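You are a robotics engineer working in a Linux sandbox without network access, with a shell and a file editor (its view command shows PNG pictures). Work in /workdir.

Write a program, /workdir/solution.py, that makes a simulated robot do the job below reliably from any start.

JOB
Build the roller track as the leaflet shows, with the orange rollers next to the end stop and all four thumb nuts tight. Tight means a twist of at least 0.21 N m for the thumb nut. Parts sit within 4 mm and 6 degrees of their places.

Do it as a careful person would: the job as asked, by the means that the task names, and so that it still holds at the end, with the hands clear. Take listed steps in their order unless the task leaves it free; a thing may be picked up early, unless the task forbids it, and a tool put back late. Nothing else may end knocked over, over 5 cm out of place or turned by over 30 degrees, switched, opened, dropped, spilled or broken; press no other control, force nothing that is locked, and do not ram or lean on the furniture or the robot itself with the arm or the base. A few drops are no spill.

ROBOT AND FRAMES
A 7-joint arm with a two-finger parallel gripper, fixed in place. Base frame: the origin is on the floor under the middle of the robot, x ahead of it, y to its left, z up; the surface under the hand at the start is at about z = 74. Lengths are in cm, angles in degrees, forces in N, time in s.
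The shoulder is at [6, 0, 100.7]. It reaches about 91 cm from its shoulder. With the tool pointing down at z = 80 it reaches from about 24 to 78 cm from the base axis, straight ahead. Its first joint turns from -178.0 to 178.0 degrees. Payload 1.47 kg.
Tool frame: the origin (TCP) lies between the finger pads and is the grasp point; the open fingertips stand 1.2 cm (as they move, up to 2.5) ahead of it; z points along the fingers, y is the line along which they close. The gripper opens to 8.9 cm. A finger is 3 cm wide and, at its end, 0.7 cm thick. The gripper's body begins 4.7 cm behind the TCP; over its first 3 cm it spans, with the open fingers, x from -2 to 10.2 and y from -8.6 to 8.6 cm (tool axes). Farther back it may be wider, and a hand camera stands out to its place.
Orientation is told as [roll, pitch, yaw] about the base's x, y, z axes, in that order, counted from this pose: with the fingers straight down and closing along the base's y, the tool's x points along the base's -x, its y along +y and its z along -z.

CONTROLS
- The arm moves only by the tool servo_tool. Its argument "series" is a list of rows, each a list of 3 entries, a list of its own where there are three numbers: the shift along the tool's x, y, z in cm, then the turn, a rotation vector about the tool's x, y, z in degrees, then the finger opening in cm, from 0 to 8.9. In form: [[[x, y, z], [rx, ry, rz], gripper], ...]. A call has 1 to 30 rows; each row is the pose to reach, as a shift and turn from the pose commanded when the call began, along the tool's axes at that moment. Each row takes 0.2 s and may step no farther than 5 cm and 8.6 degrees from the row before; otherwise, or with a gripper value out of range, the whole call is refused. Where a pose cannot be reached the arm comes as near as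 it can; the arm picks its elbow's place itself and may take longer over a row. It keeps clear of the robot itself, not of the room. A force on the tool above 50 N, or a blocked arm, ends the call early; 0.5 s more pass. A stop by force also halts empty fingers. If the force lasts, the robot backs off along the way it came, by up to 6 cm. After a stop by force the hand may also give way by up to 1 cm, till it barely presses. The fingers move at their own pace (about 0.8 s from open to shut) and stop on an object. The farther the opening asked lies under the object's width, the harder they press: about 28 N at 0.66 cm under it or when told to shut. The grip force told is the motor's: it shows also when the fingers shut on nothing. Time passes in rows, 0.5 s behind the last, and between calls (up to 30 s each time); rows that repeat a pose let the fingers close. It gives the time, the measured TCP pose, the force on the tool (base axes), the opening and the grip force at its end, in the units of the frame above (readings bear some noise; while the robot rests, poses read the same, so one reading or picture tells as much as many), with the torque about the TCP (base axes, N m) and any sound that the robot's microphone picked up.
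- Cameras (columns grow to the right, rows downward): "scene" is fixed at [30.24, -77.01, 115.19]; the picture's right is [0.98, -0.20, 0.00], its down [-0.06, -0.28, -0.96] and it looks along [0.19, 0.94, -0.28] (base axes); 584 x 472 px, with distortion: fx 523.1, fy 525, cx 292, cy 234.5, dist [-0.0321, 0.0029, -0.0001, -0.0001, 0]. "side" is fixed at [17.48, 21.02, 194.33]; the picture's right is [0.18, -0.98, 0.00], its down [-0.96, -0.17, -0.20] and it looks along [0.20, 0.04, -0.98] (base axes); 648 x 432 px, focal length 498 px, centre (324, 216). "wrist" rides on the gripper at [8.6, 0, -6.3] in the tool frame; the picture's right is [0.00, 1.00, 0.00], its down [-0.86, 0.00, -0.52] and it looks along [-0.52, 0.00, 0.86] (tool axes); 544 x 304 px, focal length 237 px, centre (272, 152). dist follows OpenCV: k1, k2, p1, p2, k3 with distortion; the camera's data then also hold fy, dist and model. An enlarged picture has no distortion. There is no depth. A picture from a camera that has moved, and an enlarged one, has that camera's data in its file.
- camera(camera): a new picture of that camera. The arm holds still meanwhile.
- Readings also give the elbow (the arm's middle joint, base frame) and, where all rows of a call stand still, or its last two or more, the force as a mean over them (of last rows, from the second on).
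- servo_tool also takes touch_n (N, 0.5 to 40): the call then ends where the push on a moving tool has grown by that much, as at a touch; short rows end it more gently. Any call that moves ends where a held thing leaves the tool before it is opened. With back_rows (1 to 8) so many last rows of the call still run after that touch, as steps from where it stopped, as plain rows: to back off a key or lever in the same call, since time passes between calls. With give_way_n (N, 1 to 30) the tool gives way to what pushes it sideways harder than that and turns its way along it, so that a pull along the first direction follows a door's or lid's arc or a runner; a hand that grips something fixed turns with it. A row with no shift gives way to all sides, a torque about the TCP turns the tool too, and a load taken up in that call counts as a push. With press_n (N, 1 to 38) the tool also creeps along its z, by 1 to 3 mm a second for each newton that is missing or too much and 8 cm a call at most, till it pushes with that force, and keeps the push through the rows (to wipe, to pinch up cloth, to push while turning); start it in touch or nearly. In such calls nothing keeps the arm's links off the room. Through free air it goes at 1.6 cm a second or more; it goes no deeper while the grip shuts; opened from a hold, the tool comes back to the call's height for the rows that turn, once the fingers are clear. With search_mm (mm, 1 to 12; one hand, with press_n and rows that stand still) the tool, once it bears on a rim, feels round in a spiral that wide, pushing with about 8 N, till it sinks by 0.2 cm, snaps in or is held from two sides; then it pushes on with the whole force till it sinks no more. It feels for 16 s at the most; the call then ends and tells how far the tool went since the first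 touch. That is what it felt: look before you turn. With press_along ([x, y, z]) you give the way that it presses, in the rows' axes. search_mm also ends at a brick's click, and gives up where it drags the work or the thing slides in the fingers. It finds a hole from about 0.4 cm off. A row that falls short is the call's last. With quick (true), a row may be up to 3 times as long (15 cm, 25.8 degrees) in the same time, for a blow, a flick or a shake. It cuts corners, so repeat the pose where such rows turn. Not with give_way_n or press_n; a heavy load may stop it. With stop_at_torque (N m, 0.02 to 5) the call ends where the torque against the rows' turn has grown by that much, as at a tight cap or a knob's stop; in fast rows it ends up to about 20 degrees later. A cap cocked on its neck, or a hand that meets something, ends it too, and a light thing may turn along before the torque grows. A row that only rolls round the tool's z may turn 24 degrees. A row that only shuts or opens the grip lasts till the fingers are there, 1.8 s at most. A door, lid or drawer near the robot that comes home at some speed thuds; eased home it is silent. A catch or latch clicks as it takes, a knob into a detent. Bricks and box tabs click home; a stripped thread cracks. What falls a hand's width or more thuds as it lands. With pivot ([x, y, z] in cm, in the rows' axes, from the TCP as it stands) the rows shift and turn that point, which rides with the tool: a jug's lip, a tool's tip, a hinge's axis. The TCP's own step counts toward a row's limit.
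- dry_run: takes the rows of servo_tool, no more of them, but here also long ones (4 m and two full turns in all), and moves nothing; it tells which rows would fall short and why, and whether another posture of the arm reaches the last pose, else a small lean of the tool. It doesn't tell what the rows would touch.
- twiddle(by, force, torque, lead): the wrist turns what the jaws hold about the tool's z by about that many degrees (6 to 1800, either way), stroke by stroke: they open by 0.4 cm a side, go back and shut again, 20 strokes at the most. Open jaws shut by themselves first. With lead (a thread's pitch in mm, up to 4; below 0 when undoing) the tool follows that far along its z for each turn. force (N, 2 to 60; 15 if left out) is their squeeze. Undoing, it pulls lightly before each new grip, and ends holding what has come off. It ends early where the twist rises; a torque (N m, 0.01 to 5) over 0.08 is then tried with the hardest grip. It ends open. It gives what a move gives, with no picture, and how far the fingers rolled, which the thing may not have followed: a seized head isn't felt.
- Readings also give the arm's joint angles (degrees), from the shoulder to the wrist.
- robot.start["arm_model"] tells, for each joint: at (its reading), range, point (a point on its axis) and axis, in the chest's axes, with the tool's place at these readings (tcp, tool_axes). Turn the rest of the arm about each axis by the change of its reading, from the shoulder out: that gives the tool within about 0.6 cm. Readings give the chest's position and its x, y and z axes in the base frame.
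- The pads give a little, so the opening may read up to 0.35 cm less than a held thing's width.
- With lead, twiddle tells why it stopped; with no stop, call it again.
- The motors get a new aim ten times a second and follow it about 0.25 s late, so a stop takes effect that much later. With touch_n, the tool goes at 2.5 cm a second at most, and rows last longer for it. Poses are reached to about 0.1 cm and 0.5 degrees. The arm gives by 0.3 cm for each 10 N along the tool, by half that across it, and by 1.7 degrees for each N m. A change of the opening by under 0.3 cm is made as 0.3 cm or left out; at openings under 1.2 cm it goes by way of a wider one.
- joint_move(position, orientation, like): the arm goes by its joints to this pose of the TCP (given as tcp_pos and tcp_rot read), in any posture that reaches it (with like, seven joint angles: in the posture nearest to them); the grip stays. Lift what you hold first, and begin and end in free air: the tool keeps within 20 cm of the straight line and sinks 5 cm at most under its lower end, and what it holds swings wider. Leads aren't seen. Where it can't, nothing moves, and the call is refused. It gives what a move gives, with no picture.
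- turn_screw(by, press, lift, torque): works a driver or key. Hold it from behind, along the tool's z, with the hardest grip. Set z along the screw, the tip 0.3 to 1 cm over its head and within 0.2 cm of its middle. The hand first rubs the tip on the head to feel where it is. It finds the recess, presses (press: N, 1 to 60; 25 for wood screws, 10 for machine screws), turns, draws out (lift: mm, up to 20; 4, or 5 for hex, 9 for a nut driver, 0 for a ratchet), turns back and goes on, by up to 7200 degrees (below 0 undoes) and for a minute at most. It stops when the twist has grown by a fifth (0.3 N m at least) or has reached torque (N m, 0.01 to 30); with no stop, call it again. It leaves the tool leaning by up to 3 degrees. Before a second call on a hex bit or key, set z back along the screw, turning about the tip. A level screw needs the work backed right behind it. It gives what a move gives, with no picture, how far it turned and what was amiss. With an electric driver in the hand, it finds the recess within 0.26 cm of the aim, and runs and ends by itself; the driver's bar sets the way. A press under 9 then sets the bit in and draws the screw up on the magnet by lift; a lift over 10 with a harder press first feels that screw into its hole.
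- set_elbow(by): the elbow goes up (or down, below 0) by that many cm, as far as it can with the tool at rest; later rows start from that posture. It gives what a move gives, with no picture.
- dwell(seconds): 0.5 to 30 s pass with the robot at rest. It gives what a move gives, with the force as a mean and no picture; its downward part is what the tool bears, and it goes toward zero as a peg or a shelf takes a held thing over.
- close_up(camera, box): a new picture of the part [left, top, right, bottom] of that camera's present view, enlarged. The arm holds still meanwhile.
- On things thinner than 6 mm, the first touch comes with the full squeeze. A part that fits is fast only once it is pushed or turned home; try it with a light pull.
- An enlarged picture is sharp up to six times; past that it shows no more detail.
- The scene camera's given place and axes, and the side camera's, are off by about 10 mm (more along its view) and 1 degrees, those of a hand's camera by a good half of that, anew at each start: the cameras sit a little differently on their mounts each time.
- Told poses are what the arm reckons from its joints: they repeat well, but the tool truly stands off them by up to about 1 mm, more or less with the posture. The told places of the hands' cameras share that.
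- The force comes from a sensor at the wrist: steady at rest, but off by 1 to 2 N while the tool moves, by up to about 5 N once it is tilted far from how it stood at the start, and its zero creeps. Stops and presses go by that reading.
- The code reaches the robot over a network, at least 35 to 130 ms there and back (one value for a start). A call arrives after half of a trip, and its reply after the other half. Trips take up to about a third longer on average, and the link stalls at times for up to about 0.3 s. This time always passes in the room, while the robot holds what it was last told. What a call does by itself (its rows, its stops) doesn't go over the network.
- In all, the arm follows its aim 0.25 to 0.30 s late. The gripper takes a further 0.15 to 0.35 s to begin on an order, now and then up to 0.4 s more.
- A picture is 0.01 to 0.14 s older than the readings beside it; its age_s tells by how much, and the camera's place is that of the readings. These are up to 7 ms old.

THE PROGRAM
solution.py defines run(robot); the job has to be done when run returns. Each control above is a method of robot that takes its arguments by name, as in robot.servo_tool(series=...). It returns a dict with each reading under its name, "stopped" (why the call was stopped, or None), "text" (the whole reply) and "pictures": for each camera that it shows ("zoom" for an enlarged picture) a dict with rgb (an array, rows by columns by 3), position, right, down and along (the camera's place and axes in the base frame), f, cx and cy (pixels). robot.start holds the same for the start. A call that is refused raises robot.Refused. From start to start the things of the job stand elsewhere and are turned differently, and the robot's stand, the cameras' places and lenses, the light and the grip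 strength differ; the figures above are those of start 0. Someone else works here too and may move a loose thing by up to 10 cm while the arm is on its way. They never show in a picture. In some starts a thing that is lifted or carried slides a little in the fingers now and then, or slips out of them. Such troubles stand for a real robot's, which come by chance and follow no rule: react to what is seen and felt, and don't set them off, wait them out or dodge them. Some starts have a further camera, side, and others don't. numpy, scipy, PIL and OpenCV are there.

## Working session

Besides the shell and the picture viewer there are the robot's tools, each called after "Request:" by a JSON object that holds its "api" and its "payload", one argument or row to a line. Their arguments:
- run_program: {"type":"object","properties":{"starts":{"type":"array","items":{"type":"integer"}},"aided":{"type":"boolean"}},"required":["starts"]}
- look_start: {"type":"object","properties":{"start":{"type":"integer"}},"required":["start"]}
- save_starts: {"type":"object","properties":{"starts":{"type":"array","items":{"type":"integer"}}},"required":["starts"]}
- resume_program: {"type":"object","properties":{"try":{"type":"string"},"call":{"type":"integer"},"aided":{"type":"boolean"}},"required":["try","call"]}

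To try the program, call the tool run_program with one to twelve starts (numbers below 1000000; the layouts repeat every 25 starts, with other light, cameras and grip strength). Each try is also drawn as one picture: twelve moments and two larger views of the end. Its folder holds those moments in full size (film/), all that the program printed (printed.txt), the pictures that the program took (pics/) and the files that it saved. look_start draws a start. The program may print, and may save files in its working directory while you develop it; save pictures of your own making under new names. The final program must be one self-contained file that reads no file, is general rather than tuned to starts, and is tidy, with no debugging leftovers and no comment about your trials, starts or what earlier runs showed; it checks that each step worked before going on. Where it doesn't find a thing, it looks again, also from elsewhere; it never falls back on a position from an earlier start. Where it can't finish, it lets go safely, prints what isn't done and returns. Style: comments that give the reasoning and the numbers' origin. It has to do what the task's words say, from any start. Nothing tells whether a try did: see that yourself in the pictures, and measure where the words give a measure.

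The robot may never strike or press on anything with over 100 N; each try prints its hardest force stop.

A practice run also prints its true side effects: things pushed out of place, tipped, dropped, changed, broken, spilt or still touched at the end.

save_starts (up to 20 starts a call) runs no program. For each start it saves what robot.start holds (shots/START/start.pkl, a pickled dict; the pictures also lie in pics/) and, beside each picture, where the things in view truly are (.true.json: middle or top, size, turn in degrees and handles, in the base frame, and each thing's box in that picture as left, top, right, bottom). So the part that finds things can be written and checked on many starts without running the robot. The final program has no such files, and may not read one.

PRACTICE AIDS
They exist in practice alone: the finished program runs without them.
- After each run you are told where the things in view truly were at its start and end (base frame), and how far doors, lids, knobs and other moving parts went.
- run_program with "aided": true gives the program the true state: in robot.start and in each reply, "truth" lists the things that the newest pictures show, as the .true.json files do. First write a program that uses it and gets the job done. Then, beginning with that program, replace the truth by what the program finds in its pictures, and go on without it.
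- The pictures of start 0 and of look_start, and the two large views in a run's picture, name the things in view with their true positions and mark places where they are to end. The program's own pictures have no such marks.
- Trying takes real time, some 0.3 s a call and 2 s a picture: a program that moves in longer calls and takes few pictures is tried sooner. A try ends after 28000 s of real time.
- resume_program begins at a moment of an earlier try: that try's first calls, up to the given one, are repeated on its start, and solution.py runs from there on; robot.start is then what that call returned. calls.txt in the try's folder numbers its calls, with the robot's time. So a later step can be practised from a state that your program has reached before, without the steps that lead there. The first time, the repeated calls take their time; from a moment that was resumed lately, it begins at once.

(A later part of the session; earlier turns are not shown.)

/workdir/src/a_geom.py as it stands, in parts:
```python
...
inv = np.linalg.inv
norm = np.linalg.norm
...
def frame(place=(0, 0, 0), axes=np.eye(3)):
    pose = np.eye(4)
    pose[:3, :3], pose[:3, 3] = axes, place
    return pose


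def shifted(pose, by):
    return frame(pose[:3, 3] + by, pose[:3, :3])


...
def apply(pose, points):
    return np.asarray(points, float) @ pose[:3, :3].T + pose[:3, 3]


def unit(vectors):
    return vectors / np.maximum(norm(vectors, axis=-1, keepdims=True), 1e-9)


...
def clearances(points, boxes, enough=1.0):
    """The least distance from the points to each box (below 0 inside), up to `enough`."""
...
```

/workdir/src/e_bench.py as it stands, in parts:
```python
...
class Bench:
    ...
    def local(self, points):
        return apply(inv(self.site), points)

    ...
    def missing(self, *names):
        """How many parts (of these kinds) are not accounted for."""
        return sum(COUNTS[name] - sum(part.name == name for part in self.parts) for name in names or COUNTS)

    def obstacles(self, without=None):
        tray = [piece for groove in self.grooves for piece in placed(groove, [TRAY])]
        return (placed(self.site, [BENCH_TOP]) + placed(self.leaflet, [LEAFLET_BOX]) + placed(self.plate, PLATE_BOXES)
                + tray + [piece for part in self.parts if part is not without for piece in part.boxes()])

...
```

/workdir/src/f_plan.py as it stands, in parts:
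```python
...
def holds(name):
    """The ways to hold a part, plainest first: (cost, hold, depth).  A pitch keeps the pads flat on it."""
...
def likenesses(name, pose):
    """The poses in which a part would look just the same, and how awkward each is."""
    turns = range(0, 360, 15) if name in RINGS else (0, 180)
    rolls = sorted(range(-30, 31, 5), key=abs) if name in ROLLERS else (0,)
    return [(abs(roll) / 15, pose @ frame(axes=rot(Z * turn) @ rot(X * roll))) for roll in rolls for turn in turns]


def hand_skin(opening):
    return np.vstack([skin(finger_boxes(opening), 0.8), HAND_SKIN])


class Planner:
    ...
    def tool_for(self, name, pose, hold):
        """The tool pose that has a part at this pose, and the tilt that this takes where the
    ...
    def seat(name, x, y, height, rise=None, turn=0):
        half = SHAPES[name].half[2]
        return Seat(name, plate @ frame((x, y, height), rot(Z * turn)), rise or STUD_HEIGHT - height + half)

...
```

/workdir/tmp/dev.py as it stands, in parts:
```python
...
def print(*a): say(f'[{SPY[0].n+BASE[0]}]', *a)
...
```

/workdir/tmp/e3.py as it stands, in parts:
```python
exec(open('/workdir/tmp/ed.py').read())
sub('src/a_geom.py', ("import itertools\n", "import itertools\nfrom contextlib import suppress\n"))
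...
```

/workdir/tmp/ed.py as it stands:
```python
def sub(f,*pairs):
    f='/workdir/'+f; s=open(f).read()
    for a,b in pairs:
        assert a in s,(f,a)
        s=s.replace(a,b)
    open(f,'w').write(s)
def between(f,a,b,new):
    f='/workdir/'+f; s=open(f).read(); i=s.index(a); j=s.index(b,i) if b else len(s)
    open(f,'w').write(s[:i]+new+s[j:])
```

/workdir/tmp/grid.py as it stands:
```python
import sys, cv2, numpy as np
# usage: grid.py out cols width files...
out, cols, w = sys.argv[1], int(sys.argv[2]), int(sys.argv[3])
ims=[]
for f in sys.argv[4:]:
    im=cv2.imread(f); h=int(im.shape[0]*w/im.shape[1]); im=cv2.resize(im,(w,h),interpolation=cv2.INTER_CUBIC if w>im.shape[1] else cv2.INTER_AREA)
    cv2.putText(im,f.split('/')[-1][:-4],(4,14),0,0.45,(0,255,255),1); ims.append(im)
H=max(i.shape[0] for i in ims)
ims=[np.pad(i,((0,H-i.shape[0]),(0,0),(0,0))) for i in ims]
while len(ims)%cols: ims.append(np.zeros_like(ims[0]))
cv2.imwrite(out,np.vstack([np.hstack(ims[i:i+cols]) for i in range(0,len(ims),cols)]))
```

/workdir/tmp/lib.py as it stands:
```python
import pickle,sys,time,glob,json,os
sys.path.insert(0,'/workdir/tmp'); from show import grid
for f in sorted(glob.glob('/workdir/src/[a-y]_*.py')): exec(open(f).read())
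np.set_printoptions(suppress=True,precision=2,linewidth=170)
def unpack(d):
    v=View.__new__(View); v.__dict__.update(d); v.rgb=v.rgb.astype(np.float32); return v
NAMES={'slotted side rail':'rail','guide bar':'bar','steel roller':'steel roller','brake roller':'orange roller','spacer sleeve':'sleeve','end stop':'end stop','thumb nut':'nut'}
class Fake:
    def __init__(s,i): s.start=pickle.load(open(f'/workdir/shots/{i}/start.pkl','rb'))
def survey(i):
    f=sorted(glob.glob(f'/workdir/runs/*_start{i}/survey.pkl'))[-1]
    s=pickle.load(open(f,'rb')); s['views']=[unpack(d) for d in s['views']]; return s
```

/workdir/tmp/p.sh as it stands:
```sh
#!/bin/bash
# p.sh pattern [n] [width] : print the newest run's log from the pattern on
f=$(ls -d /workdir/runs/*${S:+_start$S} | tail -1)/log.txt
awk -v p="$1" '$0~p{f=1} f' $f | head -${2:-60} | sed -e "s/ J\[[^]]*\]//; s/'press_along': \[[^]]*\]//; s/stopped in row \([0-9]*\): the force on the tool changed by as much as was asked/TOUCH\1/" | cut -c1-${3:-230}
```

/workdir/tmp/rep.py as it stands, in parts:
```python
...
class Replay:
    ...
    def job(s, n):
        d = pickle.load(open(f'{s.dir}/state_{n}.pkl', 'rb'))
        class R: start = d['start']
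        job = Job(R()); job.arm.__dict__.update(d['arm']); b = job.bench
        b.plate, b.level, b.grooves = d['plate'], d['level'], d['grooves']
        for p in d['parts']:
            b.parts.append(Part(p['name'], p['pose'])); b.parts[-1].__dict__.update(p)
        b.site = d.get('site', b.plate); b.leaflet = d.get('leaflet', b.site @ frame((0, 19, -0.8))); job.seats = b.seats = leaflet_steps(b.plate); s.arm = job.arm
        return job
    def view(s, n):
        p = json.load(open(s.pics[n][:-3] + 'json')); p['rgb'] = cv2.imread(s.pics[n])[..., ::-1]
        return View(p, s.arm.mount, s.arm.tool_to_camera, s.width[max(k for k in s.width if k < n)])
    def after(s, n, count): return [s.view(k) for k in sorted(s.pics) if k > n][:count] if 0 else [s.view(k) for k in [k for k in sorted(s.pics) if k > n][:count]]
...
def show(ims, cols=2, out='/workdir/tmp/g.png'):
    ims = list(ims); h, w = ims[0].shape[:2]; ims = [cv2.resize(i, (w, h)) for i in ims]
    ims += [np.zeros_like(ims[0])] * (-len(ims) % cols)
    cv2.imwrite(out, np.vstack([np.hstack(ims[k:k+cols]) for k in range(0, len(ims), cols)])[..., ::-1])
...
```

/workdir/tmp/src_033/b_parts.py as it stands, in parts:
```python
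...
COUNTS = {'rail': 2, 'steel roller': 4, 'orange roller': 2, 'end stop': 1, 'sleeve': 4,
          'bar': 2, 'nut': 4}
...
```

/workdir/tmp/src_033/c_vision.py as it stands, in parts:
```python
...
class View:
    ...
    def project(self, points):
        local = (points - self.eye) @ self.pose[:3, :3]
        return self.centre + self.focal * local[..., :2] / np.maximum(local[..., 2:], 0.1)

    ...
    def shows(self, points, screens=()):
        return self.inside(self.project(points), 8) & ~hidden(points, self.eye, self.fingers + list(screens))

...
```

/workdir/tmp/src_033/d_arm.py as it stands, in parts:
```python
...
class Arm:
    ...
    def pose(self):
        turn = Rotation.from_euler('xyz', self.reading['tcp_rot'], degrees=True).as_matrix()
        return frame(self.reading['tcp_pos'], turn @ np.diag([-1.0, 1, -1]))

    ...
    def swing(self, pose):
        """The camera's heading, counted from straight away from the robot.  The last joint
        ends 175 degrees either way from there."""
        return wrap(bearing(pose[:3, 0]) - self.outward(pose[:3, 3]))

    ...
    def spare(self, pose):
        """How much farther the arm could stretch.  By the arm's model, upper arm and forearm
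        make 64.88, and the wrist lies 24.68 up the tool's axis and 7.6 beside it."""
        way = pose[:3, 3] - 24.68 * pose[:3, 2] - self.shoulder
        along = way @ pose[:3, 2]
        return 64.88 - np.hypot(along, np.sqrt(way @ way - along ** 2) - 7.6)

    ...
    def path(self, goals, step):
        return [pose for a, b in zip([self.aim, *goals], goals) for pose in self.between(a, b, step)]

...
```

```bash
cd /workdir && S=28 tmp/p.sh "STATE" 175 200 | grep -v "close_\|servo 30" | cut -c1-200 | tail -n +1 | head -110
```

```text
STATE 59
  #60 t102 set_e 0 {'by': 30} p[ 32.07 -20.99  34.18] F[0.0, -0.1, 0.0] M[0.0, 0.01, 0.01] w0.76 g0.0 out of reach, approached as far as the arm can: row 1
  #61 t103 set_e 0 {'by': 30} p[ 32.07 -20.99  34.21] F[-0.2, -0.3, 0.0] M[0.03, -0.01, 0.02] w0.76 g0.0 out of reach, approached as far as the arm can: row 1
  #62 t109 servo 25  p[-19.54  -2.47  26.39] F[-0.1, -0.5, 0.1] M[0.03, 0.03, 0.0] w3.17 g0.1 
RECOGNISE 19 cpu1.8
PLAN rail at [-23.53  -2.39   1.  ] p-0 tip[0.  0.  0.9] r0/0 sw-26/85 o3.2 cpu2.4
  #67 t120 servo 26  p[-23.6   -2.48   8.38] F[0.0, -0.5, 0.0] M[0.06, 0.0, -0.01] w3.17 g0.0 
MEASURE rail loose [-0.   -0.28  0.  ] [0.   0.   0.17] q0.45 TRUE[5.56 0.21 0.07] yaw-1.0 tilt0
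SAY [68] Trouble: the rail is no longer where it was
  #69 t122 servo 4  p[-23.61  -2.48   8.39] F[-0.1, -0.5, -0.1] M[0.06, -0.01, -0.01] w3.76 g0.1 
  #70 t124 servo 7  p[-23.46  -2.68  12.41] F[0.1, -0.2, -0.2] M[0.02, 0.02, -0.01] w3.76 g0.1 
==== rail [-0.   8.5  1.8]
STATE 70
  #71 t125 set_e 0 {'by': 30} p[-23.49  -2.7   12.42] F[-0.5, 0.0, 0.2] M[-0.02, -0.08, -0.01] w3.76 g0.0 out of reach, approached as far as the arm can: row 1
  #72 t131 servo 25  p[-19.54  -2.49  26.37] F[0.0, -0.1, 0.0] M[0.0, 0.05, 0.0] w3.17 g0.0 
RECOGNISE 19 cpu1.8
  #77 t136 servo 11  p[-18.27  -0.17  25.89] F[0.0, -0.2, -0.2] M[0.03, 0.05, 0.02] w3.17 g0.1 
RECOGNISE 19 cpu1.3
PLAN rail at [-23.67   3.1    1.  ] p15 tip[0.13 0.   1.31] r0/0 sw-24/86 o3.2 cpu3.6
  #82 t147 servo 25  p[-23.63   1.55   8.6 ] F[0.0, -0.3, 0.0] M[0.03, 0.01, 0.01] w3.17 g0.1 
MEASURE rail loose [-0.03  0.06  0.  ] [ 0.    0.   -0.02] q0.94 TRUE[0.06 0.07 0.07] yaw-1.0 tilt0
  #84 t149 servo 4  p[-23.73   1.63   8.09] F[0.0, 0.0, -0.1] M[-0.01, 0.0, 0.0] w3.17 g0.1 
  #85 t152 servo 12 {'touch_n': 5} p[-23.72   2.57   4.73] F[-0.2, -0.3, 0.0] M[0.02, -0.03, 0.01] w3.17 g0.1 
  #86 t154 servo 4  p[-23.72   2.58   4.75] F[0.0, 0.0, 0.5] M[0.0, 0.0, 0.01] w2.01 g27.9 
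INSPECT rail [-0.06 -0.03  0.07] [ 0.05 -0.41  0.09] q0.98 TRUE[ 0.02 -0.05  0.05] yaw-1.0 tilt0
  #89 t162 servo 2  p[ 0.52  7.31 16.08] F[-0.1, -0.3, -2.0] M[0.01, 0.03, 0.01] w2.01 g27.3 
TRACK  [-0.03 -0.04  0.  ] [ 0.    0.   -0.14] q1.00 max0.09 cpu0.2
INSPECT rail [-0.01 -0.01 -0.01] [ 0.02  0.3  -0.01] q0.97 TRUE[-0.05 -0.07  0.12] yaw90.0 tilt12
  #92 t164 servo 4  p[ 0.49  7.28 15.8 ] F[0.1, -0.2, -1.8] M[-0.01, 0.06, 0.02] w2.01 g28.2 
  #93 t166 servo 12 {'touch_n': 5} p[ 0.53  7.44 14.28] F[0.3, -0.4, -2.2] M[0.06, 0.1, 0.05] w2.01 g27.8 TOUCH10
INSPECT rail [-0.01 -0.01 -0.01] [-0.01  0.39 -0.15] q0.95 TRUE[-0.01 -0.06  0.15] yaw90.0 tilt12
LOWER h8.82 [-0.01  0.31]
  #95 t171 servo 19  p[ 0.53  6.89 14.29] F[-9.2, 0.2, 1.7] M[-0.01, 0.6, -0.25] w2.08 g27.2 
  #96 t175 servo 19  p[ 0.48  8.04 14.34] F[-2.7, 0.1, -1.9] M[0.02, 0.16, -0.12] w2.08 g28.1 
  #97 t177 servo 11 {'touch_n': 5} p[ 0.48  8.04 14.14] F[-3.0, 0.6, -2.7] M[0.04, 0.19, -0.15] w2.08 g28.0 TOUCH4
  #98 t181 servo 18  p[ 0.49  7.13 14.  ] F[-2.3, 1.2, -0.8] M[0.06, 0.51, -0.23] w2.08 g27.8 
  #99 t185 servo 17  p[ 0.49  8.06 14.2 ] F[-0.9, 2.0, -2.2] M[0.06, 0.06, -0.06] w2.08 g28.2 
  #100 t187 servo 10 {'touch_n': 5} p[ 0.52  8.08 13.88] F[-1.1, 0.9, -2.7] M[0.12, 0.07, -0.14] w2.08 g27.9 TOUCH4
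HOOK 11.75 h8.40
  #102 t190 servo 5 {'press_n': 7} p[ 0.5   8.06 13.86] F[-5.2, 1.0, 5.3] M[0.06, 0.23, -0.32] w2.08 g27.8 
INSPECT rail [-0.    0.04 -0.23] [ 1.21 -0.1  -0.  ] q0.95 TRUE[ 0.01 -0.08 -0.14] yaw90.0 tilt1
  #104 t201 servo 5 {'press_n': 9, 'search_mm': 4} p[ 0.33  7.82 12.95] F[2.1, 0.9, -2.4] M[0.03, 0.01, -0.07] w2.05 g28.1 the tool went since the first touch: [-0.24, 0.15, -0.91]|stopped in row 5: i
  #106 t204 servo 5 {'press_n': 7} p[ 0.38  7.79 12.94] F[-1.9, -0.6, 4.8] M[-0.08, 0.37, -0.2] w2.08 g28.2 
INSPECT rail [ 0.01 -0.09  0.08] [-4.01  0.04  0.13] q0.89 TRUE[ 0.15 -0.08  0.21] yaw90.0 tilt4
  #108 t211 servo 5 {'press_n': 9, 'search_mm': 4} p[0.43 7.75 8.99] F[0.1, -0.7, -0.2] M[-0.02, 0.08, -0.02] w2.08 g27.3 the tool went since the first touch: [-0.04, -0.03, -3.94]|stopped in row 5: i
  #109 t212 servo 21 {'touch_n': 5} p[0.37 7.98 9.12] F[4.5, 0.5, -1.6] M[-0.01, -0.03, 0.0] w2.05 g28.3 TOUCH3
  #110 t214 servo 5 {'press_n': 7} p[0.42 7.96 8.43] F[8.6, 1.1, -1.5] M[0.06, -0.19, -0.04] w2.05 g27.9 
INSPECT rail [-0.04 -0.05 -0.15] [-1.61  1.19  0.26] q0.90 TRUE[ 0.06 -0.18 -0.05] yaw90.0 tilt3
  #112 t216 servo 17 {'touch_n': 5} p[0.48 8.01 8.1 ] F[7.2, -0.3, -3.7] M[0.06, -0.08, -0.01] w2.05 g27.8 TOUCH4
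  #113 t218 servo 5 {'press_n': 7} p[0.47 8.   7.53] F[6.7, -0.2, 2.7] M[-0.01, -0.06, -0.05] w2.05 g28.0 
INSPECT rail [-0.01 -0.01 -0.02] [-0.11  0.63 -0.18] q0.89 TRUE[ 0.06 -0.08  0.11] yaw90.0 tilt2
  #115 t219 servo 13 {'touch_n': 5} p[0.41 8.   7.12] F[4.4, 0.1, -3.7] M[0.0, -0.04, 0.05] w2.05 g27.8 TOUCH3
  #116 t221 servo 5 {'press_n': 7} p[0.42 8.03 6.3 ] F[1.5, -0.2, 0.8] M[0.02, 0.09, 0.02] w2.05 g27.6 
INSPECT rail [-0.03  0.01 -0.04] [-0.13  1.12  0.06] q0.91 TRUE[ 0.07 -0.09  0.06] yaw90.0 tilt3
SAY [117] Trouble: the rail does not go in
  #118 t223 servo 8 {'give_way_n': 4} p[0.45 8.   7.82] F[6.5, 2.2, -7.5] M[0.07, -0.02, -0.01] w2.05 g27.9 
  #119 t226 servo 8 {'give_way_n': 4} p[ 0.47  7.96 10.1 ] F[7.9, 2.9, -10.0] M[0.12, -0.07, -0.08] w2.05 g28.5 
  #120 t228 servo 8 {'give_way_n': 4} p[ 0.46  7.69 12.12] F[5.6, 4.0, -11.9] M[0.16, -0.11, -0.01] w2.05 g27.4 
  #121 t230 servo 8 {'give_way_n': 4} p[ 0.55  7.11 13.34] F[-0.5, 2.5, -15.9] M[0.2, 0.08, 0.09] w2.01 g28.4 
  #122 t233 servo 8 {'give_way_n': 4} p[ 0.7   7.48 13.09] F[4.9, 1.0, -10.6] M[0.03, 0.13, 0.05] w2.01 g28.3 stops so far: 1|stopped in row 8: the arm was blocked
  #123 t235 servo 4  p[ 0.7   7.49 13.14] F[-0.1, -0.4, -0.5] M[0.04, 0.01, 0.01] w2.64 g0.0 stops so far: 1
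  #124 t237 servo 7  p[ 1.82  6.52 17.1 ] F[0.0, -0.1, -0.4] M[0.01, 0.03, 0.01] w2.64 g0.1 stops so far: 1
  #125 t238 servo 4  p[ 1.81  6.81 16.83] F[0.0, 0.0, -0.6] M[0.0, 0.03, 0.01] w2.64 g0.0 stops so far: 1
  #126 t244 servo 24  p[35.99  0.01 34.28] F[-0.2, -0.1, -0.3] M[0.0, -0.03, 0.01] w0.89 g0.0 stops so far: 1
  #131 t250 servo 20  p[-0.    0.05 34.18] F[0.0, -0.1, -0.2] M[0.0, 0.0, 0.0] w0.89 g0.0 stops so far: 1
  #136 t255 servo 19  p[-34.8   -1.95  33.87] F[-0.2, 0.0, -0.3] M[-0.02, -0.03, -0.01] w0.89 g0.0 stops so far: 1
  #141 t259 servo 15  p[-31.96 -20.97  34.18] F[0.0, -0.1, -0.4] M[0.0, 0.0, 0.01] w0.89 g0.0 stops so far: 1
  #146 t264 servo 19  p[  0.02 -22.94  34.22] F[-0.3, -0.1, -0.3] M[-0.01, -0.04, 0.0] w0.89 g0.1 stops so far: 1
  #151 t266 set_e 0 {'by': 30} p[ -0.01 -22.97  34.29] F[-0.1, -0.2, -0.6] M[0.02, -0.04, 0.01] w0.89 g0.1 out of reach, approached as far as the arm can: row 1|stops so far: 1
  #152 t270 servo 19  p[ 32.03 -20.96  34.19] F[0.1, -0.1, -0.4] M[-0.01, 0.01, 0.01] w0.89 g0.0 stops so far: 1
LEAFLET [-4.06 21.08 -0.8 ] [ 0.    0.   -1.38] 0.7382198952879581
RECOGNISE 19 cpu9.3
==== rail [-0.   8.5  1.8]
STATE 156
  #157 t283 set_e 0 {'by': 30} p[ 32.05 -20.95  34.16] F[-0.1, 0.1, -0.7] M[-0.02, -0.04, -0.01] w0.89 g0.0 out of reach, approached as far as the arm can: row 1|stops so far: 1
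  #158 t284 set_e 0 {'by': 30} p[ 32.05 -20.95  34.17] F[-0.1, 0.1, -0.6] M[-0.02, -0.03, -0.01] w0.89 g0.0 out of reach, approached as far as the arm can: row 1|stops so far: 1
  #159 t289 servo 21  p[ 0.22  4.54 27.24] F[0.1, -0.1, -0.6] M[0.0, -0.01, 0.01] w3.2 g0.0 stops so far: 1
RECOGNISE 19 cpu1.7
PLAN rail NONE cpu4.5
SAY [163] Trouble: the rail cannot be reached
  #164 t298 servo 4  p[ 0.22  4.53 27.24] F[0.2, -0.3, -0.7] M[0.02, -0.01, 0.02] w3.8 g0.1 stops so far: 1
  #165 t300 servo 7  p[ 0.23  2.55 30.68] F[0.2, 0.0, -0.7] M[-0.01, -0.01, 0.0] w3.8 g0.0 stops so far: 1
==== rail [-0.   8.5  1.8]
STATE 165
  #166 t303 servo 10  p[ 0.29  4.53 27.18] F[0.0, -0.1, -0.6] M[0.0, -0.02, 0.0] w3.2 g0.0 stops so far: 1
RECOGNISE 19 cpu1.9
PLAN rail NONE cpu4.0
SAY [170] Trouble: the rail cannot be reached
  #171 t312 servo 4  p[ 0.29  4.53 27.18] F[0.2, 0.1, -0.6] M[-0.03, -0.01, -0.01] w3.8 g0.1 stops so far: 1
  #172 t314 servo 7  p[ 0.25  2.51 30.64] F[0.2, -0.1, -0.5] M[0.0, 0.0, 0.0] w3.8 g0.1 stops so far: 1
==== rail [-0.   8.5  1.8]
STATE 172
  #173 t317 servo 10  p[ 0.34  4.53 27.14] F[0.1, 0.1, -0.9] M[-0.02, -0.04, -0.01] w3.2 g0.0 stops so far: 1
RECOGNISE 19 cpu1.8
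PLAN rail NONE cpu4.0
SAY [177] Trouble: the rail cannot be reached
  #178 t325 servo 4  p[ 0.34  4.53 27.14] F[0.0, 0.0, -0.8] M[-0.01, -0.04, -0.01] w3.8 g0.1 stops so far: 1
  #179 t327 servo 7  p[ 0.28  2.52 30.59] F[0.3, 0.0, -0.7] M[-0.02, 0.02, -0.01] w3.8 g0.0 stops so far: 1
==== rail [-0.   8.5  1.8]
STATE 179
  #180 t330 servo 10  p[ 0.32  4.53 27.15] F[0.2, -0.2, -0.8] M[0.01, -0.02, 0.0] w3.2 g0.1 stops so far: 1
RECOGNISE 19 cpu1.8
PLAN rail NONE cpu3.3
SAY [184] Trouble: the rail cannot be reached
SAY [184] Stopped: six tries at one step have failed
  #185 t338 servo 4  p[ 0.32  4.53 27.14] F[0.3, -0.2, -0.8] M[0.02, -0.01, 0.0] w3.8 g0.0 stops so far: 1
  #186 t340 servo 7  p[ 0.26  2.57 30.58] F[0.4, -0.3, -0.8] M[0.02, 0.01, 0.01] w3.8 g0.1 stops so far: 1
  #187 t343 servo 13  p[ 0.44 -3.93 40.22] F[0.2, -0.2, -0.9] M[0.02, -0.01, 0.02] w3.8 g0.0 stops so far: 1
SAY [187] Not done: fit rail, fit rail, fit steel roller, fit steel roller, fit steel roller, fit steel roller, fit orange roller, fit orange roller, fit end stop, fit sleeve, fit sleeve, fit sleeve, 
```

```bash
cd /workdir && S=36 tmp/p.sh "  #625 " 150 190 | grep -v "close_\|servo 30\|set_e" | head -75; ls runs/033_start36/ov_06[2-9]* runs/033_start36/ov_07[0-3]* | xargs -n1 basename | tr '\n' ' '
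```

```text
  #625 t1342 servo 18  p[  0.31 -16.11  13.86] F[-0.5, 0.9, -0.1] M[-0.13, -0.07, -0.07] w4.12 g0.0 
RECOGNISE 19 cpu0.7
PLAN nut at [  0.79 -14.94   0.  ] p5 tip[ 0.1   0.   -0.39] r0/0 sw52/-31 o4.1 cpu1.7
  #630 t1350 servo 20  p[  1.   -15.33   6.05] F[-0.4, 0.7, 0.2] M[-0.1, -0.05, -0.02] w4.12 g0.0 
MEASURE nut loose [0.   0.01 0.  ] [0. 0. 0.] q0.99 
  #632 t1351 servo 4  p[  1.01 -15.29   5.62] F[-0.2, 0.9, 0.1] M[-0.13, -0.03, -0.02] w4.12 g0.1 
  #633 t1354 servo 12 {'touch_n': 5} p[  0.84 -15.01   2.1 ] F[-0.5, 1.0, -0.2] M[-0.13, -0.07, -0.02] w4.12 g0.1 
  #634 t1356 servo 4  p[  0.84 -15.01   2.1 ] F[-0.6, 0.9, -0.2] M[-0.13, -0.09, -0.03] w2.99 g28.0 
INSPECT nut [-0. -0.  0.] [-0. -0. -0.] q0.00 
  #636 t1358 servo 22  p[  0.86 -14.99  11.4 ] F[-0.5, 0.9, 0.1] M[-0.14, -0.06, -0.02] w0.0 g17.0 stopped in row 5: the held thing left the tool
SAY [636] Trouble: stopped in row 5: the held thing left the tool; the commanded pose is now the measured one
  #637 t1359 servo 4  p[  0.88 -14.96  11.4 ] F[-0.3, 0.7, -0.1] M[-0.11, -0.05, -0.02] w0.6 g0.1 
  #638 t1361 servo 7  p[  1.01 -15.36  15.39] F[-0.2, 0.8, -0.3] M[-0.12, -0.03, -0.02] w0.6 g0.2 
  #639 t1366 servo 22  p[36.01  0.01 34.17] F[-0.3, 0.9, 0.0] M[-0.13, -0.05, -0.14] w0.81 g0.0 
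  #644 t1371 servo 20  p[-0.09 -0.07 34.14] F[-0.1, 0.6, -0.2] M[-0.08, -0.05, -0.11] w0.81 g0.0 
  #649 t1376 servo 20  p[-36.07  -0.04  34.2 ] F[-0.3, 0.8, 0.1] M[-0.12, -0.05, -0.13] w0.81 g0.1 
  #656 t1382 servo 16  p[-32.   -21.02  34.18] F[-0.4, 0.5, 0.0] M[-0.08, -0.07, -0.1] w0.81 g0.0 
  #662 t1388 servo 19  p[ -0.03 -22.94  34.12] F[-0.1, 1.0, -0.3] M[-0.14, -0.05, -0.14] w0.81 g0.0 
  #668 t1394 servo 19  p[ 31.97 -20.92  34.05] F[-0.6, 1.0, -0.2] M[-0.15, -0.1, -0.14] w0.81 g0.0 
LEAFLET [ 0.5  16.03 -0.8 ] [0.   0.   2.94] 0.8290155440414507
RECOGNISE 19 cpu3.8
==== nut [-15.   -8.5   9. ]
STATE 672
  #675 t1406 servo 20  p[-1.15 -3.89 40.24] F[-0.2, 0.8, -0.4] M[-0.13, -0.07, -0.12] w4.07 g0.0 
  #676 t1407 joint 0  p[-1.17 -3.89 40.19] F[-0.5, 1.2, 0.0] M[-0.16, -0.07, -0.14] w4.07 g0.0 
  #677 t1408 servo 4  p[-1.16 -3.9  40.22] F[-0.5, 1.0, 0.1] M[-0.14, -0.08, -0.13] w4.07 g0.0 
  #678 t1412 servo 18  p[  1.94 -18.94  14.  ] F[-0.3, 1.1, -0.4] M[-0.16, -0.05, -0.08] w4.07 g0.0 
RECOGNISE 19 cpu0.8
PLAN nut at [  2.48 -17.78   0.  ] p-0 tip[ 0.    0.   -0.53] r0/0 sw-35/89 o4.1 cpu0.7
  #683 t1418 servo 18  p[  2.48 -17.8    5.94] F[-0.6, 1.1, -0.2] M[-0.14, -0.09, 0.0] w4.07 g0.1 
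MEASURE nut loose [ 0.01 -0.05  0.  ] [0. 0. 0.] q0.48 
  #685 t1420 servo 4  p[  2.53 -17.78   5.45] F[0.1, 1.2, 0.0] M[-0.16, 0.02, 0.0] w4.07 g0.0 
  #686 t1423 servo 12 {'touch_n': 5} p[  2.53 -17.72   1.97] F[-0.1, 1.1, -0.1] M[-0.15, -0.02, -0.01] w4.07 g0.1 
  #687 t1425 servo 4  p[  2.53 -17.72   1.97] F[-0.2, 0.9, 0.1] M[-0.14, -0.02, 0.0] w2.76 g27.6 
INSPECT nut [-0.07  0.04 -0.57] [ 0.04 -0.42  0.  ] q0.76 
  #690 t1433 servo 7  p[-15.06  -8.54  13.31] F[-0.2, 0.8, -0.2] M[-0.11, -0.03, -0.01] w2.76 g28.0 
TRACK  [-0.02  0.1   0.  ] [0.   0.   0.18] q0.80 max0.15 cpu0.2
INSPECT nut [-0.05  0.03 -0.54] [-0.03 -0.55  0.  ] q0.70 
  #693 t1435 servo 4  p[-15.09  -8.41  13.71] F[-0.5, 0.8, -0.6] M[-0.11, -0.07, 0.0] w2.76 g28.2 
  #694 t1438 servo 11 {'touch_n': 5} p[-15.06  -8.54  11.83] F[-0.3, 0.7, -0.3] M[-0.1, -0.05, 0.0] w2.76 g27.9 
INSPECT nut [-0.02  0.01 -0.02] [0.01 0.14 0.  ] q0.69 
LOWER h0.32 [-0.01  0.07]
  #696 t1440 servo 4  p[-15.06  -8.54  11.84] F[-0.3, 0.7, -0.1] M[-0.1, -0.04, 0.0] w3.47 g0.0 
  #697 t1442 servo 7  p[-15.15  -8.5   15.81] F[0.0, 0.7, -0.3] M[-0.08, -0.01, -0.01] w3.47 g0.0 
  #699 t1448 servo 25  p[-14.95 -12.55  23.02] F[-0.6, 0.8, 0.1] M[-0.11, -0.08, -0.13] w3.47 g0.1 
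  #704 t1451 servo 13  p[-15.06 -12.61  34.91] F[-0.3, 0.6, -0.3] M[-0.08, -0.08, -0.12] w3.47 g0.0 
MEASURE nut fitted [-0.06 -0.   -1.7 ] [0. 0. 0.] q1.00 4 
SAY [708] Trouble: the nut is not in its place
  #709 t1453 servo 4  p[-15.05 -12.61  34.91] F[-0.2, 0.7, -0.3] M[-0.1, -0.06, -0.12] w4.07 g0.1 
  #710 t1455 servo 7  p[-15.05 -14.61  38.35] F[-0.2, 0.8, -0.5] M[-0.11, -0.08, -0.13] w4.07 g0.1 
  #711 t1461 servo 25  p[35.95 -0.1  34.11] F[-0.4, 0.8, -0.2] M[-0.11, -0.08, -0.13] w0.81 g0.0 
  #716 t1466 servo 20  p[-0.09 -0.   34.23] F[-0.3, 0.6, -0.3] M[-0.09, -0.08, -0.12] w0.81 g0.0 
  #721 t1471 servo 20  p[-36.07   0.02  34.28] F[-0.1, 0.5, -0.1] M[-0.07, -0.04, -0.1] w0.81 g0.2 
  #728 t1477 servo 16  p[-32.04 -20.97  34.24] F[-0.1, 0.8, -0.3] M[-0.1, -0.05, -0.13] w0.81 g0.0 
  #733 t1481 servo 19  p[ -0.06 -23.02  34.07] F[-0.1, 0.8, 0.0] M[-0.11, -0.03, -0.12] w0.81 g0.1 
  #738 t1486 servo 19  p[ 31.91 -21.06  34.1 ] F[-0.3, 0.5, -0.4] M[-0.08, -0.08, -0.11] w0.81 g0.0 
LEAFLET [ 0.02 16.02 -0.8 ] [0.   0.   2.98] 0.7564766839378239
RECOGNISE 18 cpu2.4
==== nut [-15.   -8.5   9. ]
STATE 742
  #746 t1496 servo 20  p[-1.02 -3.8  40.12] F[-0.5, 0.8, -0.3] M[-0.11, -0.09, -0.12] w0.81 g0.1 
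  #747 t1500 joint 0  p[-1.06 -3.82 40.15] F[-0.3, 0.5, -0.1] M[-0.07, -0.08, -0.09] w0.81 g0.0 
  #748 t1502 servo 4  p[-1.02 -3.82 40.15] F[-0.3, 0.4, -0.1] M[-0.07, -0.07, -0.08] w0.81 g0.0 
  #749 t1506 servo 16  p[-15.01 -12.65  23.12] F[-0.4, 0.5, -0.4] M[-0.07, -0.1, -0.1] w0.81 g0.0 
  #754 t1509 servo 13  p[-15.06 -12.59  34.91] F[-0.4, 0.7, -0.2] M[-0.1, -0.09, -0.12] w0.81 g0.1 
MEASURE nut fitted [-0.07  0.03 -1.66] [ 0.  0. -0.] q1.00 4 
  #759 t1515 servo 18  p[  6.29 -16.92  13.97] F[-0.5, 0.4, 0.1] M[-0.06, -0.07, -0.04] w4.12 g0.0 
RECOGNISE 18 cpu0.7
PLAN nut at [  6.93 -15.92   0.  ] p5 tip[ 0.1   0.   -0.39] r0/0 sw75/-31 o4.1 cpu1.3
  #764 t1522 servo 23  p[  7.3  -16.29   6.07] F[-0.6, 0.5, -0.5] M[-0.07, -0.09, -0.02] w4.12 g0.1 
MEASURE nut loose [-0.01  0.02  0.  ] [0. 0. 0.] q1.00 
  #766 t1524 servo 4  p[  7.21 -16.18   5.55] F[-0.6, 0.4, -0.2] M[-0.06, -0.1, -0.02] w4.12 g0.1 
  #767 t1527 servo 12 {'touch_n': 5} p[  7.07 -15.95   2.11] F[-0.5, 0.8, -0.3] M[-0.1, -0.08, -0.03] w4.12 g0.1 
  #768 t1529 servo 4  p[  7.07 -15.95   2.12] F[-0.5, 0.7, -0.1] M[-0.1, -0.07, -0.02] w2.99 g28.2 
INSPECT nut [-0.08  0.04 -0.06] [-0.47 -0.05  0.  ] q0.90 
ov_0631_hover.jpg ov_0635_hand.jpg ov_0684_hover.jpg ov_0688_hand.jpg ov_0692_hand.jpg ov_0695_hand.jpg ov_0708_seat.jpg 
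```

```bash
cd /workdir/runs/033_start36 && python3 /workdir/tmp/grid.py /workdir/tmp/g.png 3 1500 ov_0631_hover.jpg ov_0635_hand.jpg ov_0684_hover.jpg ov_0688_hand.jpg ov_0695_hand.jpg ov_0708_seat.jpg
```

```text
(no output)
```

View /workdir/tmp/g.png

```text
read_image /workdir/tmp/g.png failed: ret.returncode=1, ret.stderr=b'convert: the picture is 4500x1676 pixels; each side may be at most 4096\n'
```

```bash
cd /workdir/runs/033_start36 && python3 /workdir/tmp/grid.py /workdir/tmp/g.png 3 500 ov_0631_hover.jpg ov_0635_hand.jpg ov_0684_hover.jpg ov_0688_hand.jpg ov_0695_hand.jpg ov_0708_seat.jpg
```

```text
(no output)
```

View /workdir/tmp/g.png

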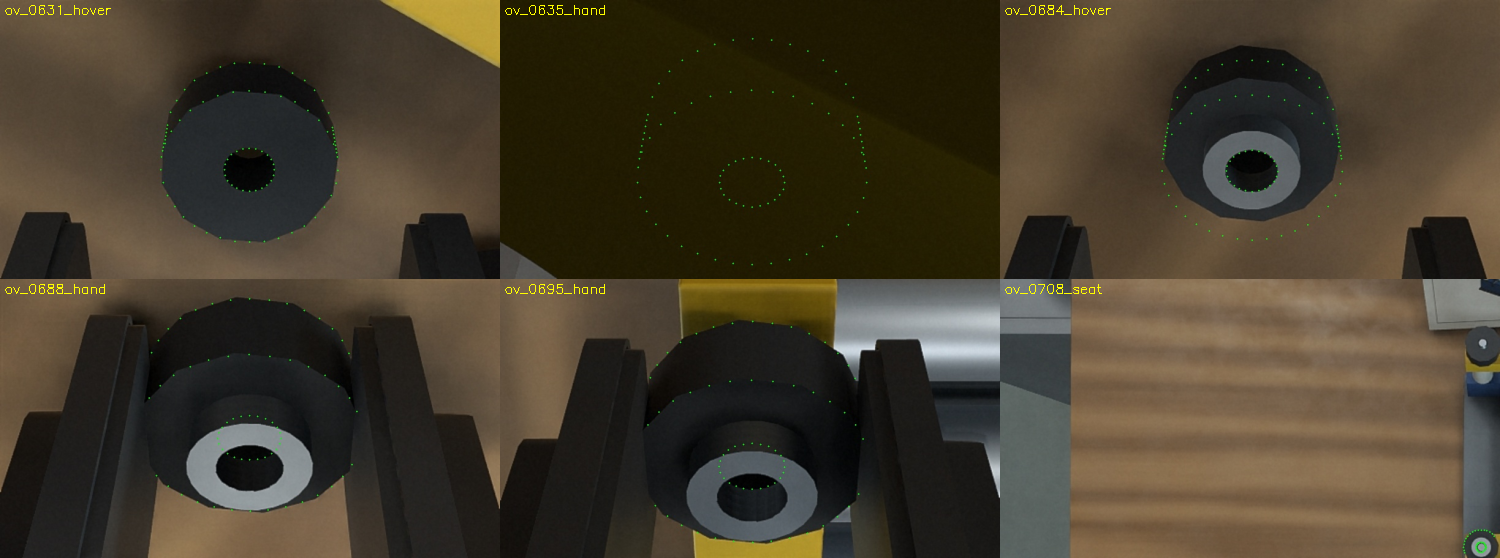

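```bash
cd /workdir && S=31 tmp/p.sh "==== bar" 200 170 | grep "PLAN\|SAY\|====\|STATE\|MEASURE\|INSPECT" | head -24; cat > tmp/t36.py <<'EOF'
exec(open('/workdir/tmp/rep.py').read())
r=Replay('033_start27'); job=r.job(109); b=job.bench
print([(p.name,b.local(p.place).round(1)) for p in b.parts if 'roller' in p.name]); print({n:b.missing(n) for n in COUNTS})
ks=sorted(r.pics); print([k for k in ks if 28<k<135])
V=[r.view(k) for k in ks if 109<k<128]
show([v.rgb.astype(np.uint8) for v in V[-4:]],2)
EOF
python3 tmp/t36.py
```

```text
==== bar [0.  8.5 7.4]
STATE 346
PLAN bar NONE cpu0.4
PLAN bar at [-35.25  -5.24   0.  ] p-0 tip[ 4.   0.  -0.1] r0/0 sw-27/-70 o3.4000000000000004 cpu0.8
MEASURE bar loose [-0.    0.04  0.  ] [0.   0.   0.11] q1.00 TRUE[-0.18  0.08  0.08] yaw3.0 tilt0
INSPECT bar [ 0.   -0.08 -0.05] [ 0.01 -0.29  0.03] q0.96 TRUE[-0.2   0.    0.02] yaw3.0 tilt0
PLAN bar NONE cpu0.5
PLAN bar at [ 14.82 -14.07   0.  ] p-0 tip[ 4.   0.  -0.1] r0/0 sw-70/-50 o3.4000000000000004 cpu2.2
MEASURE bar loose [-0.    0.05  0.  ] [ 0.  0. -0.] q1.00 TRUE[-0.04  0.05  0.08] yaw-90.0 tilt0
INSPECT bar [ 0.   -0.08  0.02] [ 0.01 -0.05  0.11] q1.00 TRUE[-0.09  0.09  0.08] yaw-90.0 tilt0
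SAY [381] Trouble: the bar cannot be gripped as its place needs
==== bar [0.  8.5 7.4]
STATE 383
PLAN bar NONE cpu0.6
PLAN bar at [ 30.   -22.97   0.  ] p-0 tip[ 4.   0.  -0.1] r0/0 sw-50/-70 o3.4000000000000004 cpu1.3
MEASURE bar loose [-0.    0.04  0.  ] [0.   0.   0.02] q1.00 TRUE[-0.03  0.13  0.08] yaw-90.0 tilt0
INSPECT bar [-0.   -0.08  0.04] [0.01 0.12 0.04] q1.00 TRUE[0.   0.15 0.08] yaw-90.0 tilt0
PLAN bar NONE cpu0.5
PLAN bar at [ 14.99 -14.     0.  ] p-0 tip[ 4.   0.  -0.1] r0/0 sw-69/-50 o3.4000000000000004 cpu1.4
MEASURE bar loose [0.   0.07 0.  ] [ 0.  0. -0.] q1.00 TRUE[-0.    0.12  0.08] yaw-90.0 tilt0
INSPECT bar [ 0.   -0.08  0.01] [0.01 0.19 0.13] q1.00 TRUE[-0.07  0.17  0.06] yaw-90.0 tilt0
SAY [414] Trouble: the bar cannot be gripped as its place needs
==== bar [0.  8.5 7.4]
STATE 416Traceback (most recent call last):
  File "/workdir/tmp/t36.py", line 2, in <module>
    r=Replay('033_start27'); job=r.job(109); b=job.bench
                                 ~~~~~^^^^^
  File "<string>", line 21, in job
  File "<string>", line 17, in __init__
AttributeError: 'R' object has no attribute 'Refused'
```

View /workdir/tmp/g.png

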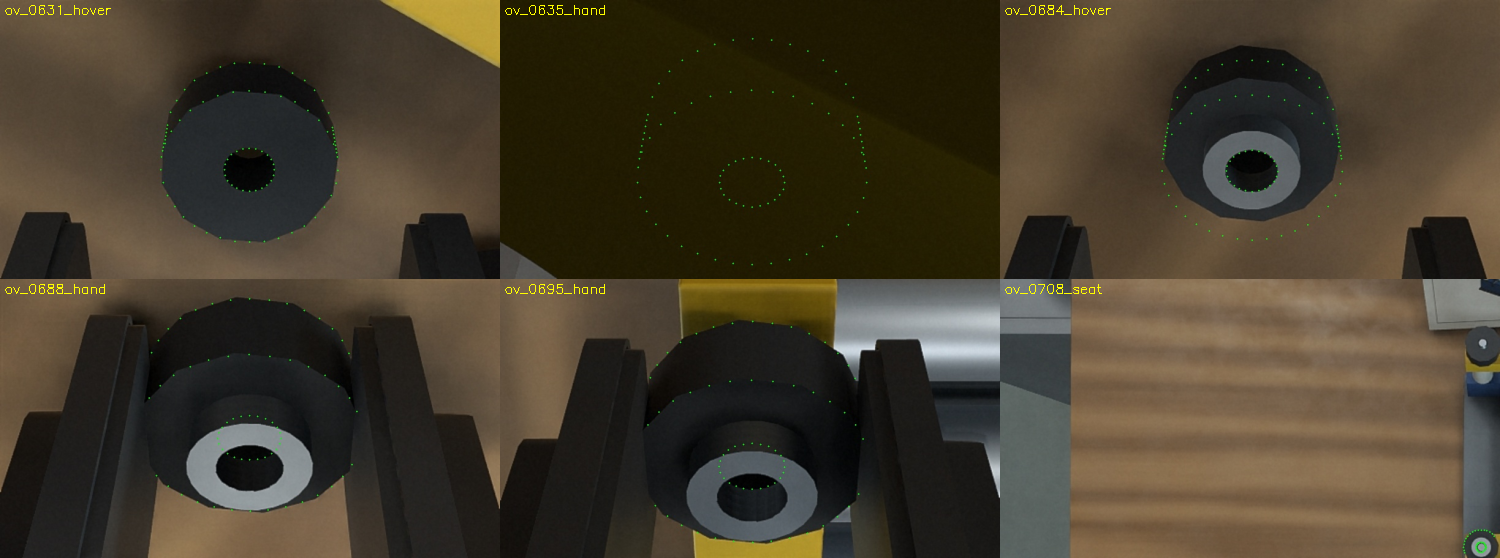

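```bash
cd /workdir && sed -i "s/class R: start = d\['start'\]/class R: start = d['start']; Refused = KeyError/" tmp/rep.py && python3 - <<'EOF'
exec(open('/workdir/tmp/ed.py').read())
sub('tmp/rep.py',("s.arm = job.arm\n","s.arm = job.arm\n        for seat in b.seats:\n            for p in b.parts:\n                if p.fitted and p.name == seat.name and norm(p.place - seat.pose[:3,3]) < 1.2: seat.part = p\n"))
EOF
python3 tmp/t36.py; cat > tmp/t37.py <<'EOF'
exec(open('/workdir/tmp/rep.py').read())
r=Replay('033_start31'); job=r.job(346); b=job.bench; P=job.planner; seat=b.seats[13]
obs=b.obstacles()
print(b.plate[:3,3], b.local(job.arm.shoulder))
for cost,hold,depth in holds('bar')[:14]:
    t=inv(hold); out=[]
    for c,alike in likenesses('bar',seat.pose):
        tools,tilts=zip(*[P.tool_for('bar',shifted(alike,Z*up),hold) for up in (0,1.2,seat.rise+0.7)])
        hand=hand_skin(2.8)
        room=min(clearances(apply(tl,hand),obs).min() for tl in [*tools,tools[0]@frame(-1.2*Z),tools[0]@frame(-4*Z)])
        out.append(f"tilts{tilts} sp{[round(job.arm.spare(x),2) for x in [*tools,tools[0]@frame(-1.2*Z),tools[0]@frame(-4*Z)]]} sw{job.arm.swing(tools[0]):.0f} room{room:.2f}")
    print(f'{cost:.1f} d{depth} p{np.degrees(np.arcsin(t[2,0])):.0f} x{t[0,3]:.1f}',out[0].replace('np.float64',''))
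EOF
python3 tmp/t37.py
```

```text
[('steel roller', array([37.5,  7.9,  1.3])), ('steel roller', array([36.8, -2.9,  1.3])), ('orange roller', array([ 36.1, -13.7,   1.3])), ('orange roller', array([37.1,  2.5,  1.3]))]
{'rail': 0, 'steel roller': 2, 'orange roller': 0, 'end stop': 0, 'sleeve': 0, 'bar': 0, 'nut': 0}
[32, 33, 34, 35, 37, 38, 39, 40, 42, 43, 44, 45, 47, 48, 49, 50, 52, 53, 54, 55, 58, 59, 60, 61, 65, 66, 67, 68, 71, 75, 77, 78, 82, 85, 90, 91, 92, 93, 95, 99, 101, 102, 106, 109, 110, 114, 115, 116, 117, 120, 121, 122, 123, 125, 126, 127, 128, 132, 133, 134]
[68.61  0.87 74.72] [  0.91 -62.62  25.98]
0.0 d1.35 p-0 x0.0 tilts((0.0), (0.0), (0.25)) sp[(0.85), (0.69), (0.35), (0.69), (0.23)] sw-91 room1.00
0.2 d1.35 p-5 x0.1 tilts((0.0), (0.0), (0.25)) sp[(0.84), (0.67), (0.33), (0.67), (0.21)] sw-91 room1.00
0.2 d1.35 p5 x-0.1 tilts((0.0), (0.0), (0.5)) sp[(0.78), (0.62), (0.4), (0.61), (0.14)] sw-91 room1.00
0.5 d1.35 p-10 x0.2 tilts((0.0), (0.0), (0.5)) sp[(0.77), (0.61), (0.4), (0.61), (0.13)] sw-91 room1.00
0.5 d1.35 p10 x-0.2 tilts((0.0), (0.0), (0.75)) sp[(0.66), (0.5), (0.41), (0.48), (-0.01)] sw-91 room1.00
0.7 d1.35 p-0 x-2.0 tilts((0.0), (0.0), (0.5)) sp[(0.8), (0.64), (0.42), (0.64), (0.17)] sw-92 room1.00
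0.7 d1.35 p-0 x2.0 tilts((0.0), (0.0), (0.25)) sp[(0.85), (0.69), (0.35), (0.69), (0.22)] sw-89 room1.00
0.7 d0.9 p-0 x0.0 tilts((0.0), (0.0), (0.5)) sp[(0.79), (0.62), (0.39), (0.62), (0.14)] sw-91 room1.00
0.8 d1.35 p-15 x0.4 tilts((0.0), (0.0), (0.5)) sp[(0.66), (0.51), (0.31), (0.49), (-0.01)] sw-90 room1.00
0.8 d1.35 p15 x-0.4 tilts((0.0), (0.0), (1.0)) sp[(0.48), (0.33), (0.37), (0.3), (-0.21)] sw-91 room1.00
0.9 d1.35 p-5 x-1.9 tilts((0.0), (0.0), (0.25)) sp[(0.85), (0.69), (0.35), (0.69), (0.23)] sw-92 room1.00
0.9 d1.35 p-5 x2.1 tilts((0.0), (0.0), (0.5)) sp[(0.77), (0.61), (0.39), (0.6), (0.13)] sw-89 room1.00
0.9 d1.35 p5 x-2.1 tilts((0.0), (0.0), (0.75)) sp[(0.66), (0.5), (0.4), (0.49), (0.01)] sw-92 room1.00
0.9 d1.35 p5 x1.9 tilts((0.0), (0.0), (0.25)) sp[(0.84), (0.68), (0.34), (0.68), (0.21)] sw-89 room1.00
```

View /workdir/tmp/g.png

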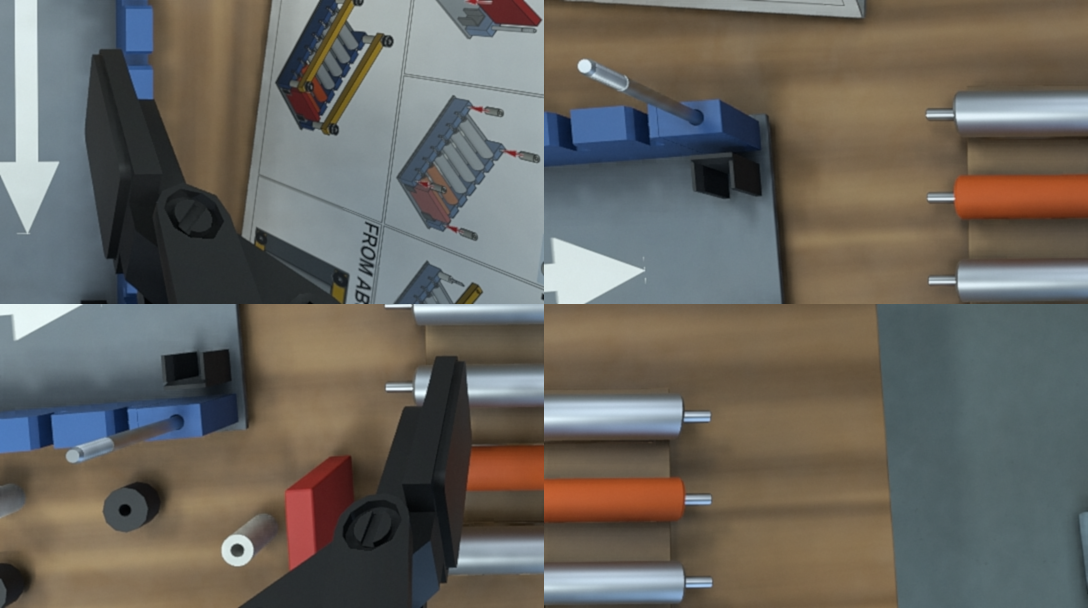

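```bash
cd /workdir && cat > tmp/t38.py <<'EOF'
exec(open('/workdir/tmp/rep.py').read())
import sys
for run in sorted(os.path.basename(d) for d in glob.glob('/workdir/runs/03[13]_*')):
    r=Replay(run); n=r.states[0][1]; job=r.job(n); b=job.bench
    V=[r.view(k) for k in [k for k in sorted(r.pics) if k<=n][-24:]]
    def sample(points):
        out=[]
        for v in V:
            ok=v.shows(points)&(unit(v.eye-points)[:,2]>0.85); px=v.project(points[ok]).astype(int); out.append(v.rgb[px[:,1],px[:,0]])
        return np.vstack(out)
    def hsv(c): return cv2.cvtColor((c/255).astype(np.float32)[None],cv2.COLOR_RGB2HSV)[0]
    arrow=sample(apply(b.plate,[(x,0,0) for x in np.arange(-11,5,.5)])); w=np.median(arrow,0)
    T=[t for t in r.truth.values() if t['name']=='steel roller']
    a,c=np.array(T[0]['centre']),np.array(T[-1]['centre']); across=unit(c-a); along=np.cross(Z,across)
    pts=np.array([np.array(t['centre'])+along*u+across*v+Z*np.sqrt(1.35**2-v*v) for t in T for u in np.arange(-6,6,.5) for v in np.arange(-1,1.01,.2)])
    s=sample(pts); H=hsv(s); H2=hsv(s/w*w.mean())
    wood=hsv(np.vstack([v.rgb[::8,::8].reshape(-1,3) for v in V])); wood=wood[(abs(wood[:,0]-28)<10)&(abs(wood[:,1]-.46)<.2)]
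    print(run,'white',w,'wood',np.median(wood,0).round(2),'steel sat',np.percentile(H[:,1],[25,50,75,95]).round(2),'hue',np.median(H[:,0]).round(),'val',np.percentile(H[:,2],[5,50]).round(2),'wb',np.percentile(H2[:,1],[50,95]).round(2), 'n',len(b.parts))
EOF
python3 tmp/t38.py
```

```text
031_start10 white [216.5 210.  197. ] wood [28.16  0.45  0.46] steel sat [0.01 0.03 0.1  0.25] hue 200.0 val [0.35 0.6 ] wb [0.09 0.31] n 19
031_start25 white [222. 225. 227.] wood [27.54  0.39  0.48] steel sat [0.09 0.1  0.17 0.22] hue 220.0 val [0.34 0.74] wb [0.08 0.2 ] n 19
031_start26 white [224. 225. 223.] wood [28.47  0.4   0.48] steel sat [0.06 0.08 0.14 0.22] hue 214.0 val [0.32 0.67] wb [0.08 0.22] n 19
031_start28 white [240.5 241.5 239. ] wood [28.97  0.4   0.56] steel sat [0.05 0.07 0.13 0.19] hue 215.0 val [0.47 0.85] wb [0.08 0.2 ] n 19
031_start30 white [208. 207. 202.] wood [28.64  0.42  0.46] steel sat [0.04 0.05 0.07 0.14] hue 218.0 val [0.37 0.65] wb [0.08 0.15] n 19
031_start32 white [254. 253. 242.] wood [28.05  0.45  0.58] steel sat [0.01 0.03 0.13 0.21] hue 180.0 val [0.44 0.75] wb [0.05 0.24] n 19
033_start27 white [215.  229.5 229.5] wood [34.62  0.36  0.5 ] steel sat [0.13 0.15 0.16 0.27] hue 206.0 val [0.35 0.73] wb [0.09 0.23] n 17
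033_start28 white [241. 244. 240.] wood [28.97  0.4   0.56] steel sat [0.05 0.07 0.13 0.19] hue 215.0 val [0.45 0.85] wb [0.08 0.19] n 19
033_start29 white [222.  216.5 206. ] wood [28.57  0.45  0.51] steel sat [0.01 0.03 0.13 0.25] hue 210.0 val [0.4  0.67] wb [0.07 0.31] n 19
033_start30 white [205. 204. 201.] wood [28.64  0.42  0.46] steel sat [0.04 0.05 0.07 0.13] hue 218.0 val [0.36 0.65] wb [0.07 0.14] n 19
033_start31 white [206. 194. 179.] wood [27.76  0.49  0.44] steel sat [0.04 0.06 0.14 0.35] hue 26.0 val [0.29 0.51] wb [0.1  0.27] n 19
033_start33 white [213. 216. 209.] wood [30.7   0.41  0.45] steel sat [0.06 0.07 0.09 0.15] hue 206.0 val [0.35 0.7 ] wb [0.09 0.15] n 19
033_start34 white [218. 218. 211.] wood [29.06  0.42  0.47] steel sat [0.05 0.06 0.1  0.17] hue 210.0 val [0.42 0.66] wb [0.09 0.19] n 19
033_start36 white [208.  214.5 211. ] wood [31.58  0.4   0.48] steel sat [0.07 0.09 0.1  0.15] hue 205.0 val [0.39 0.75] wb [0.07 0.14] n 19
```

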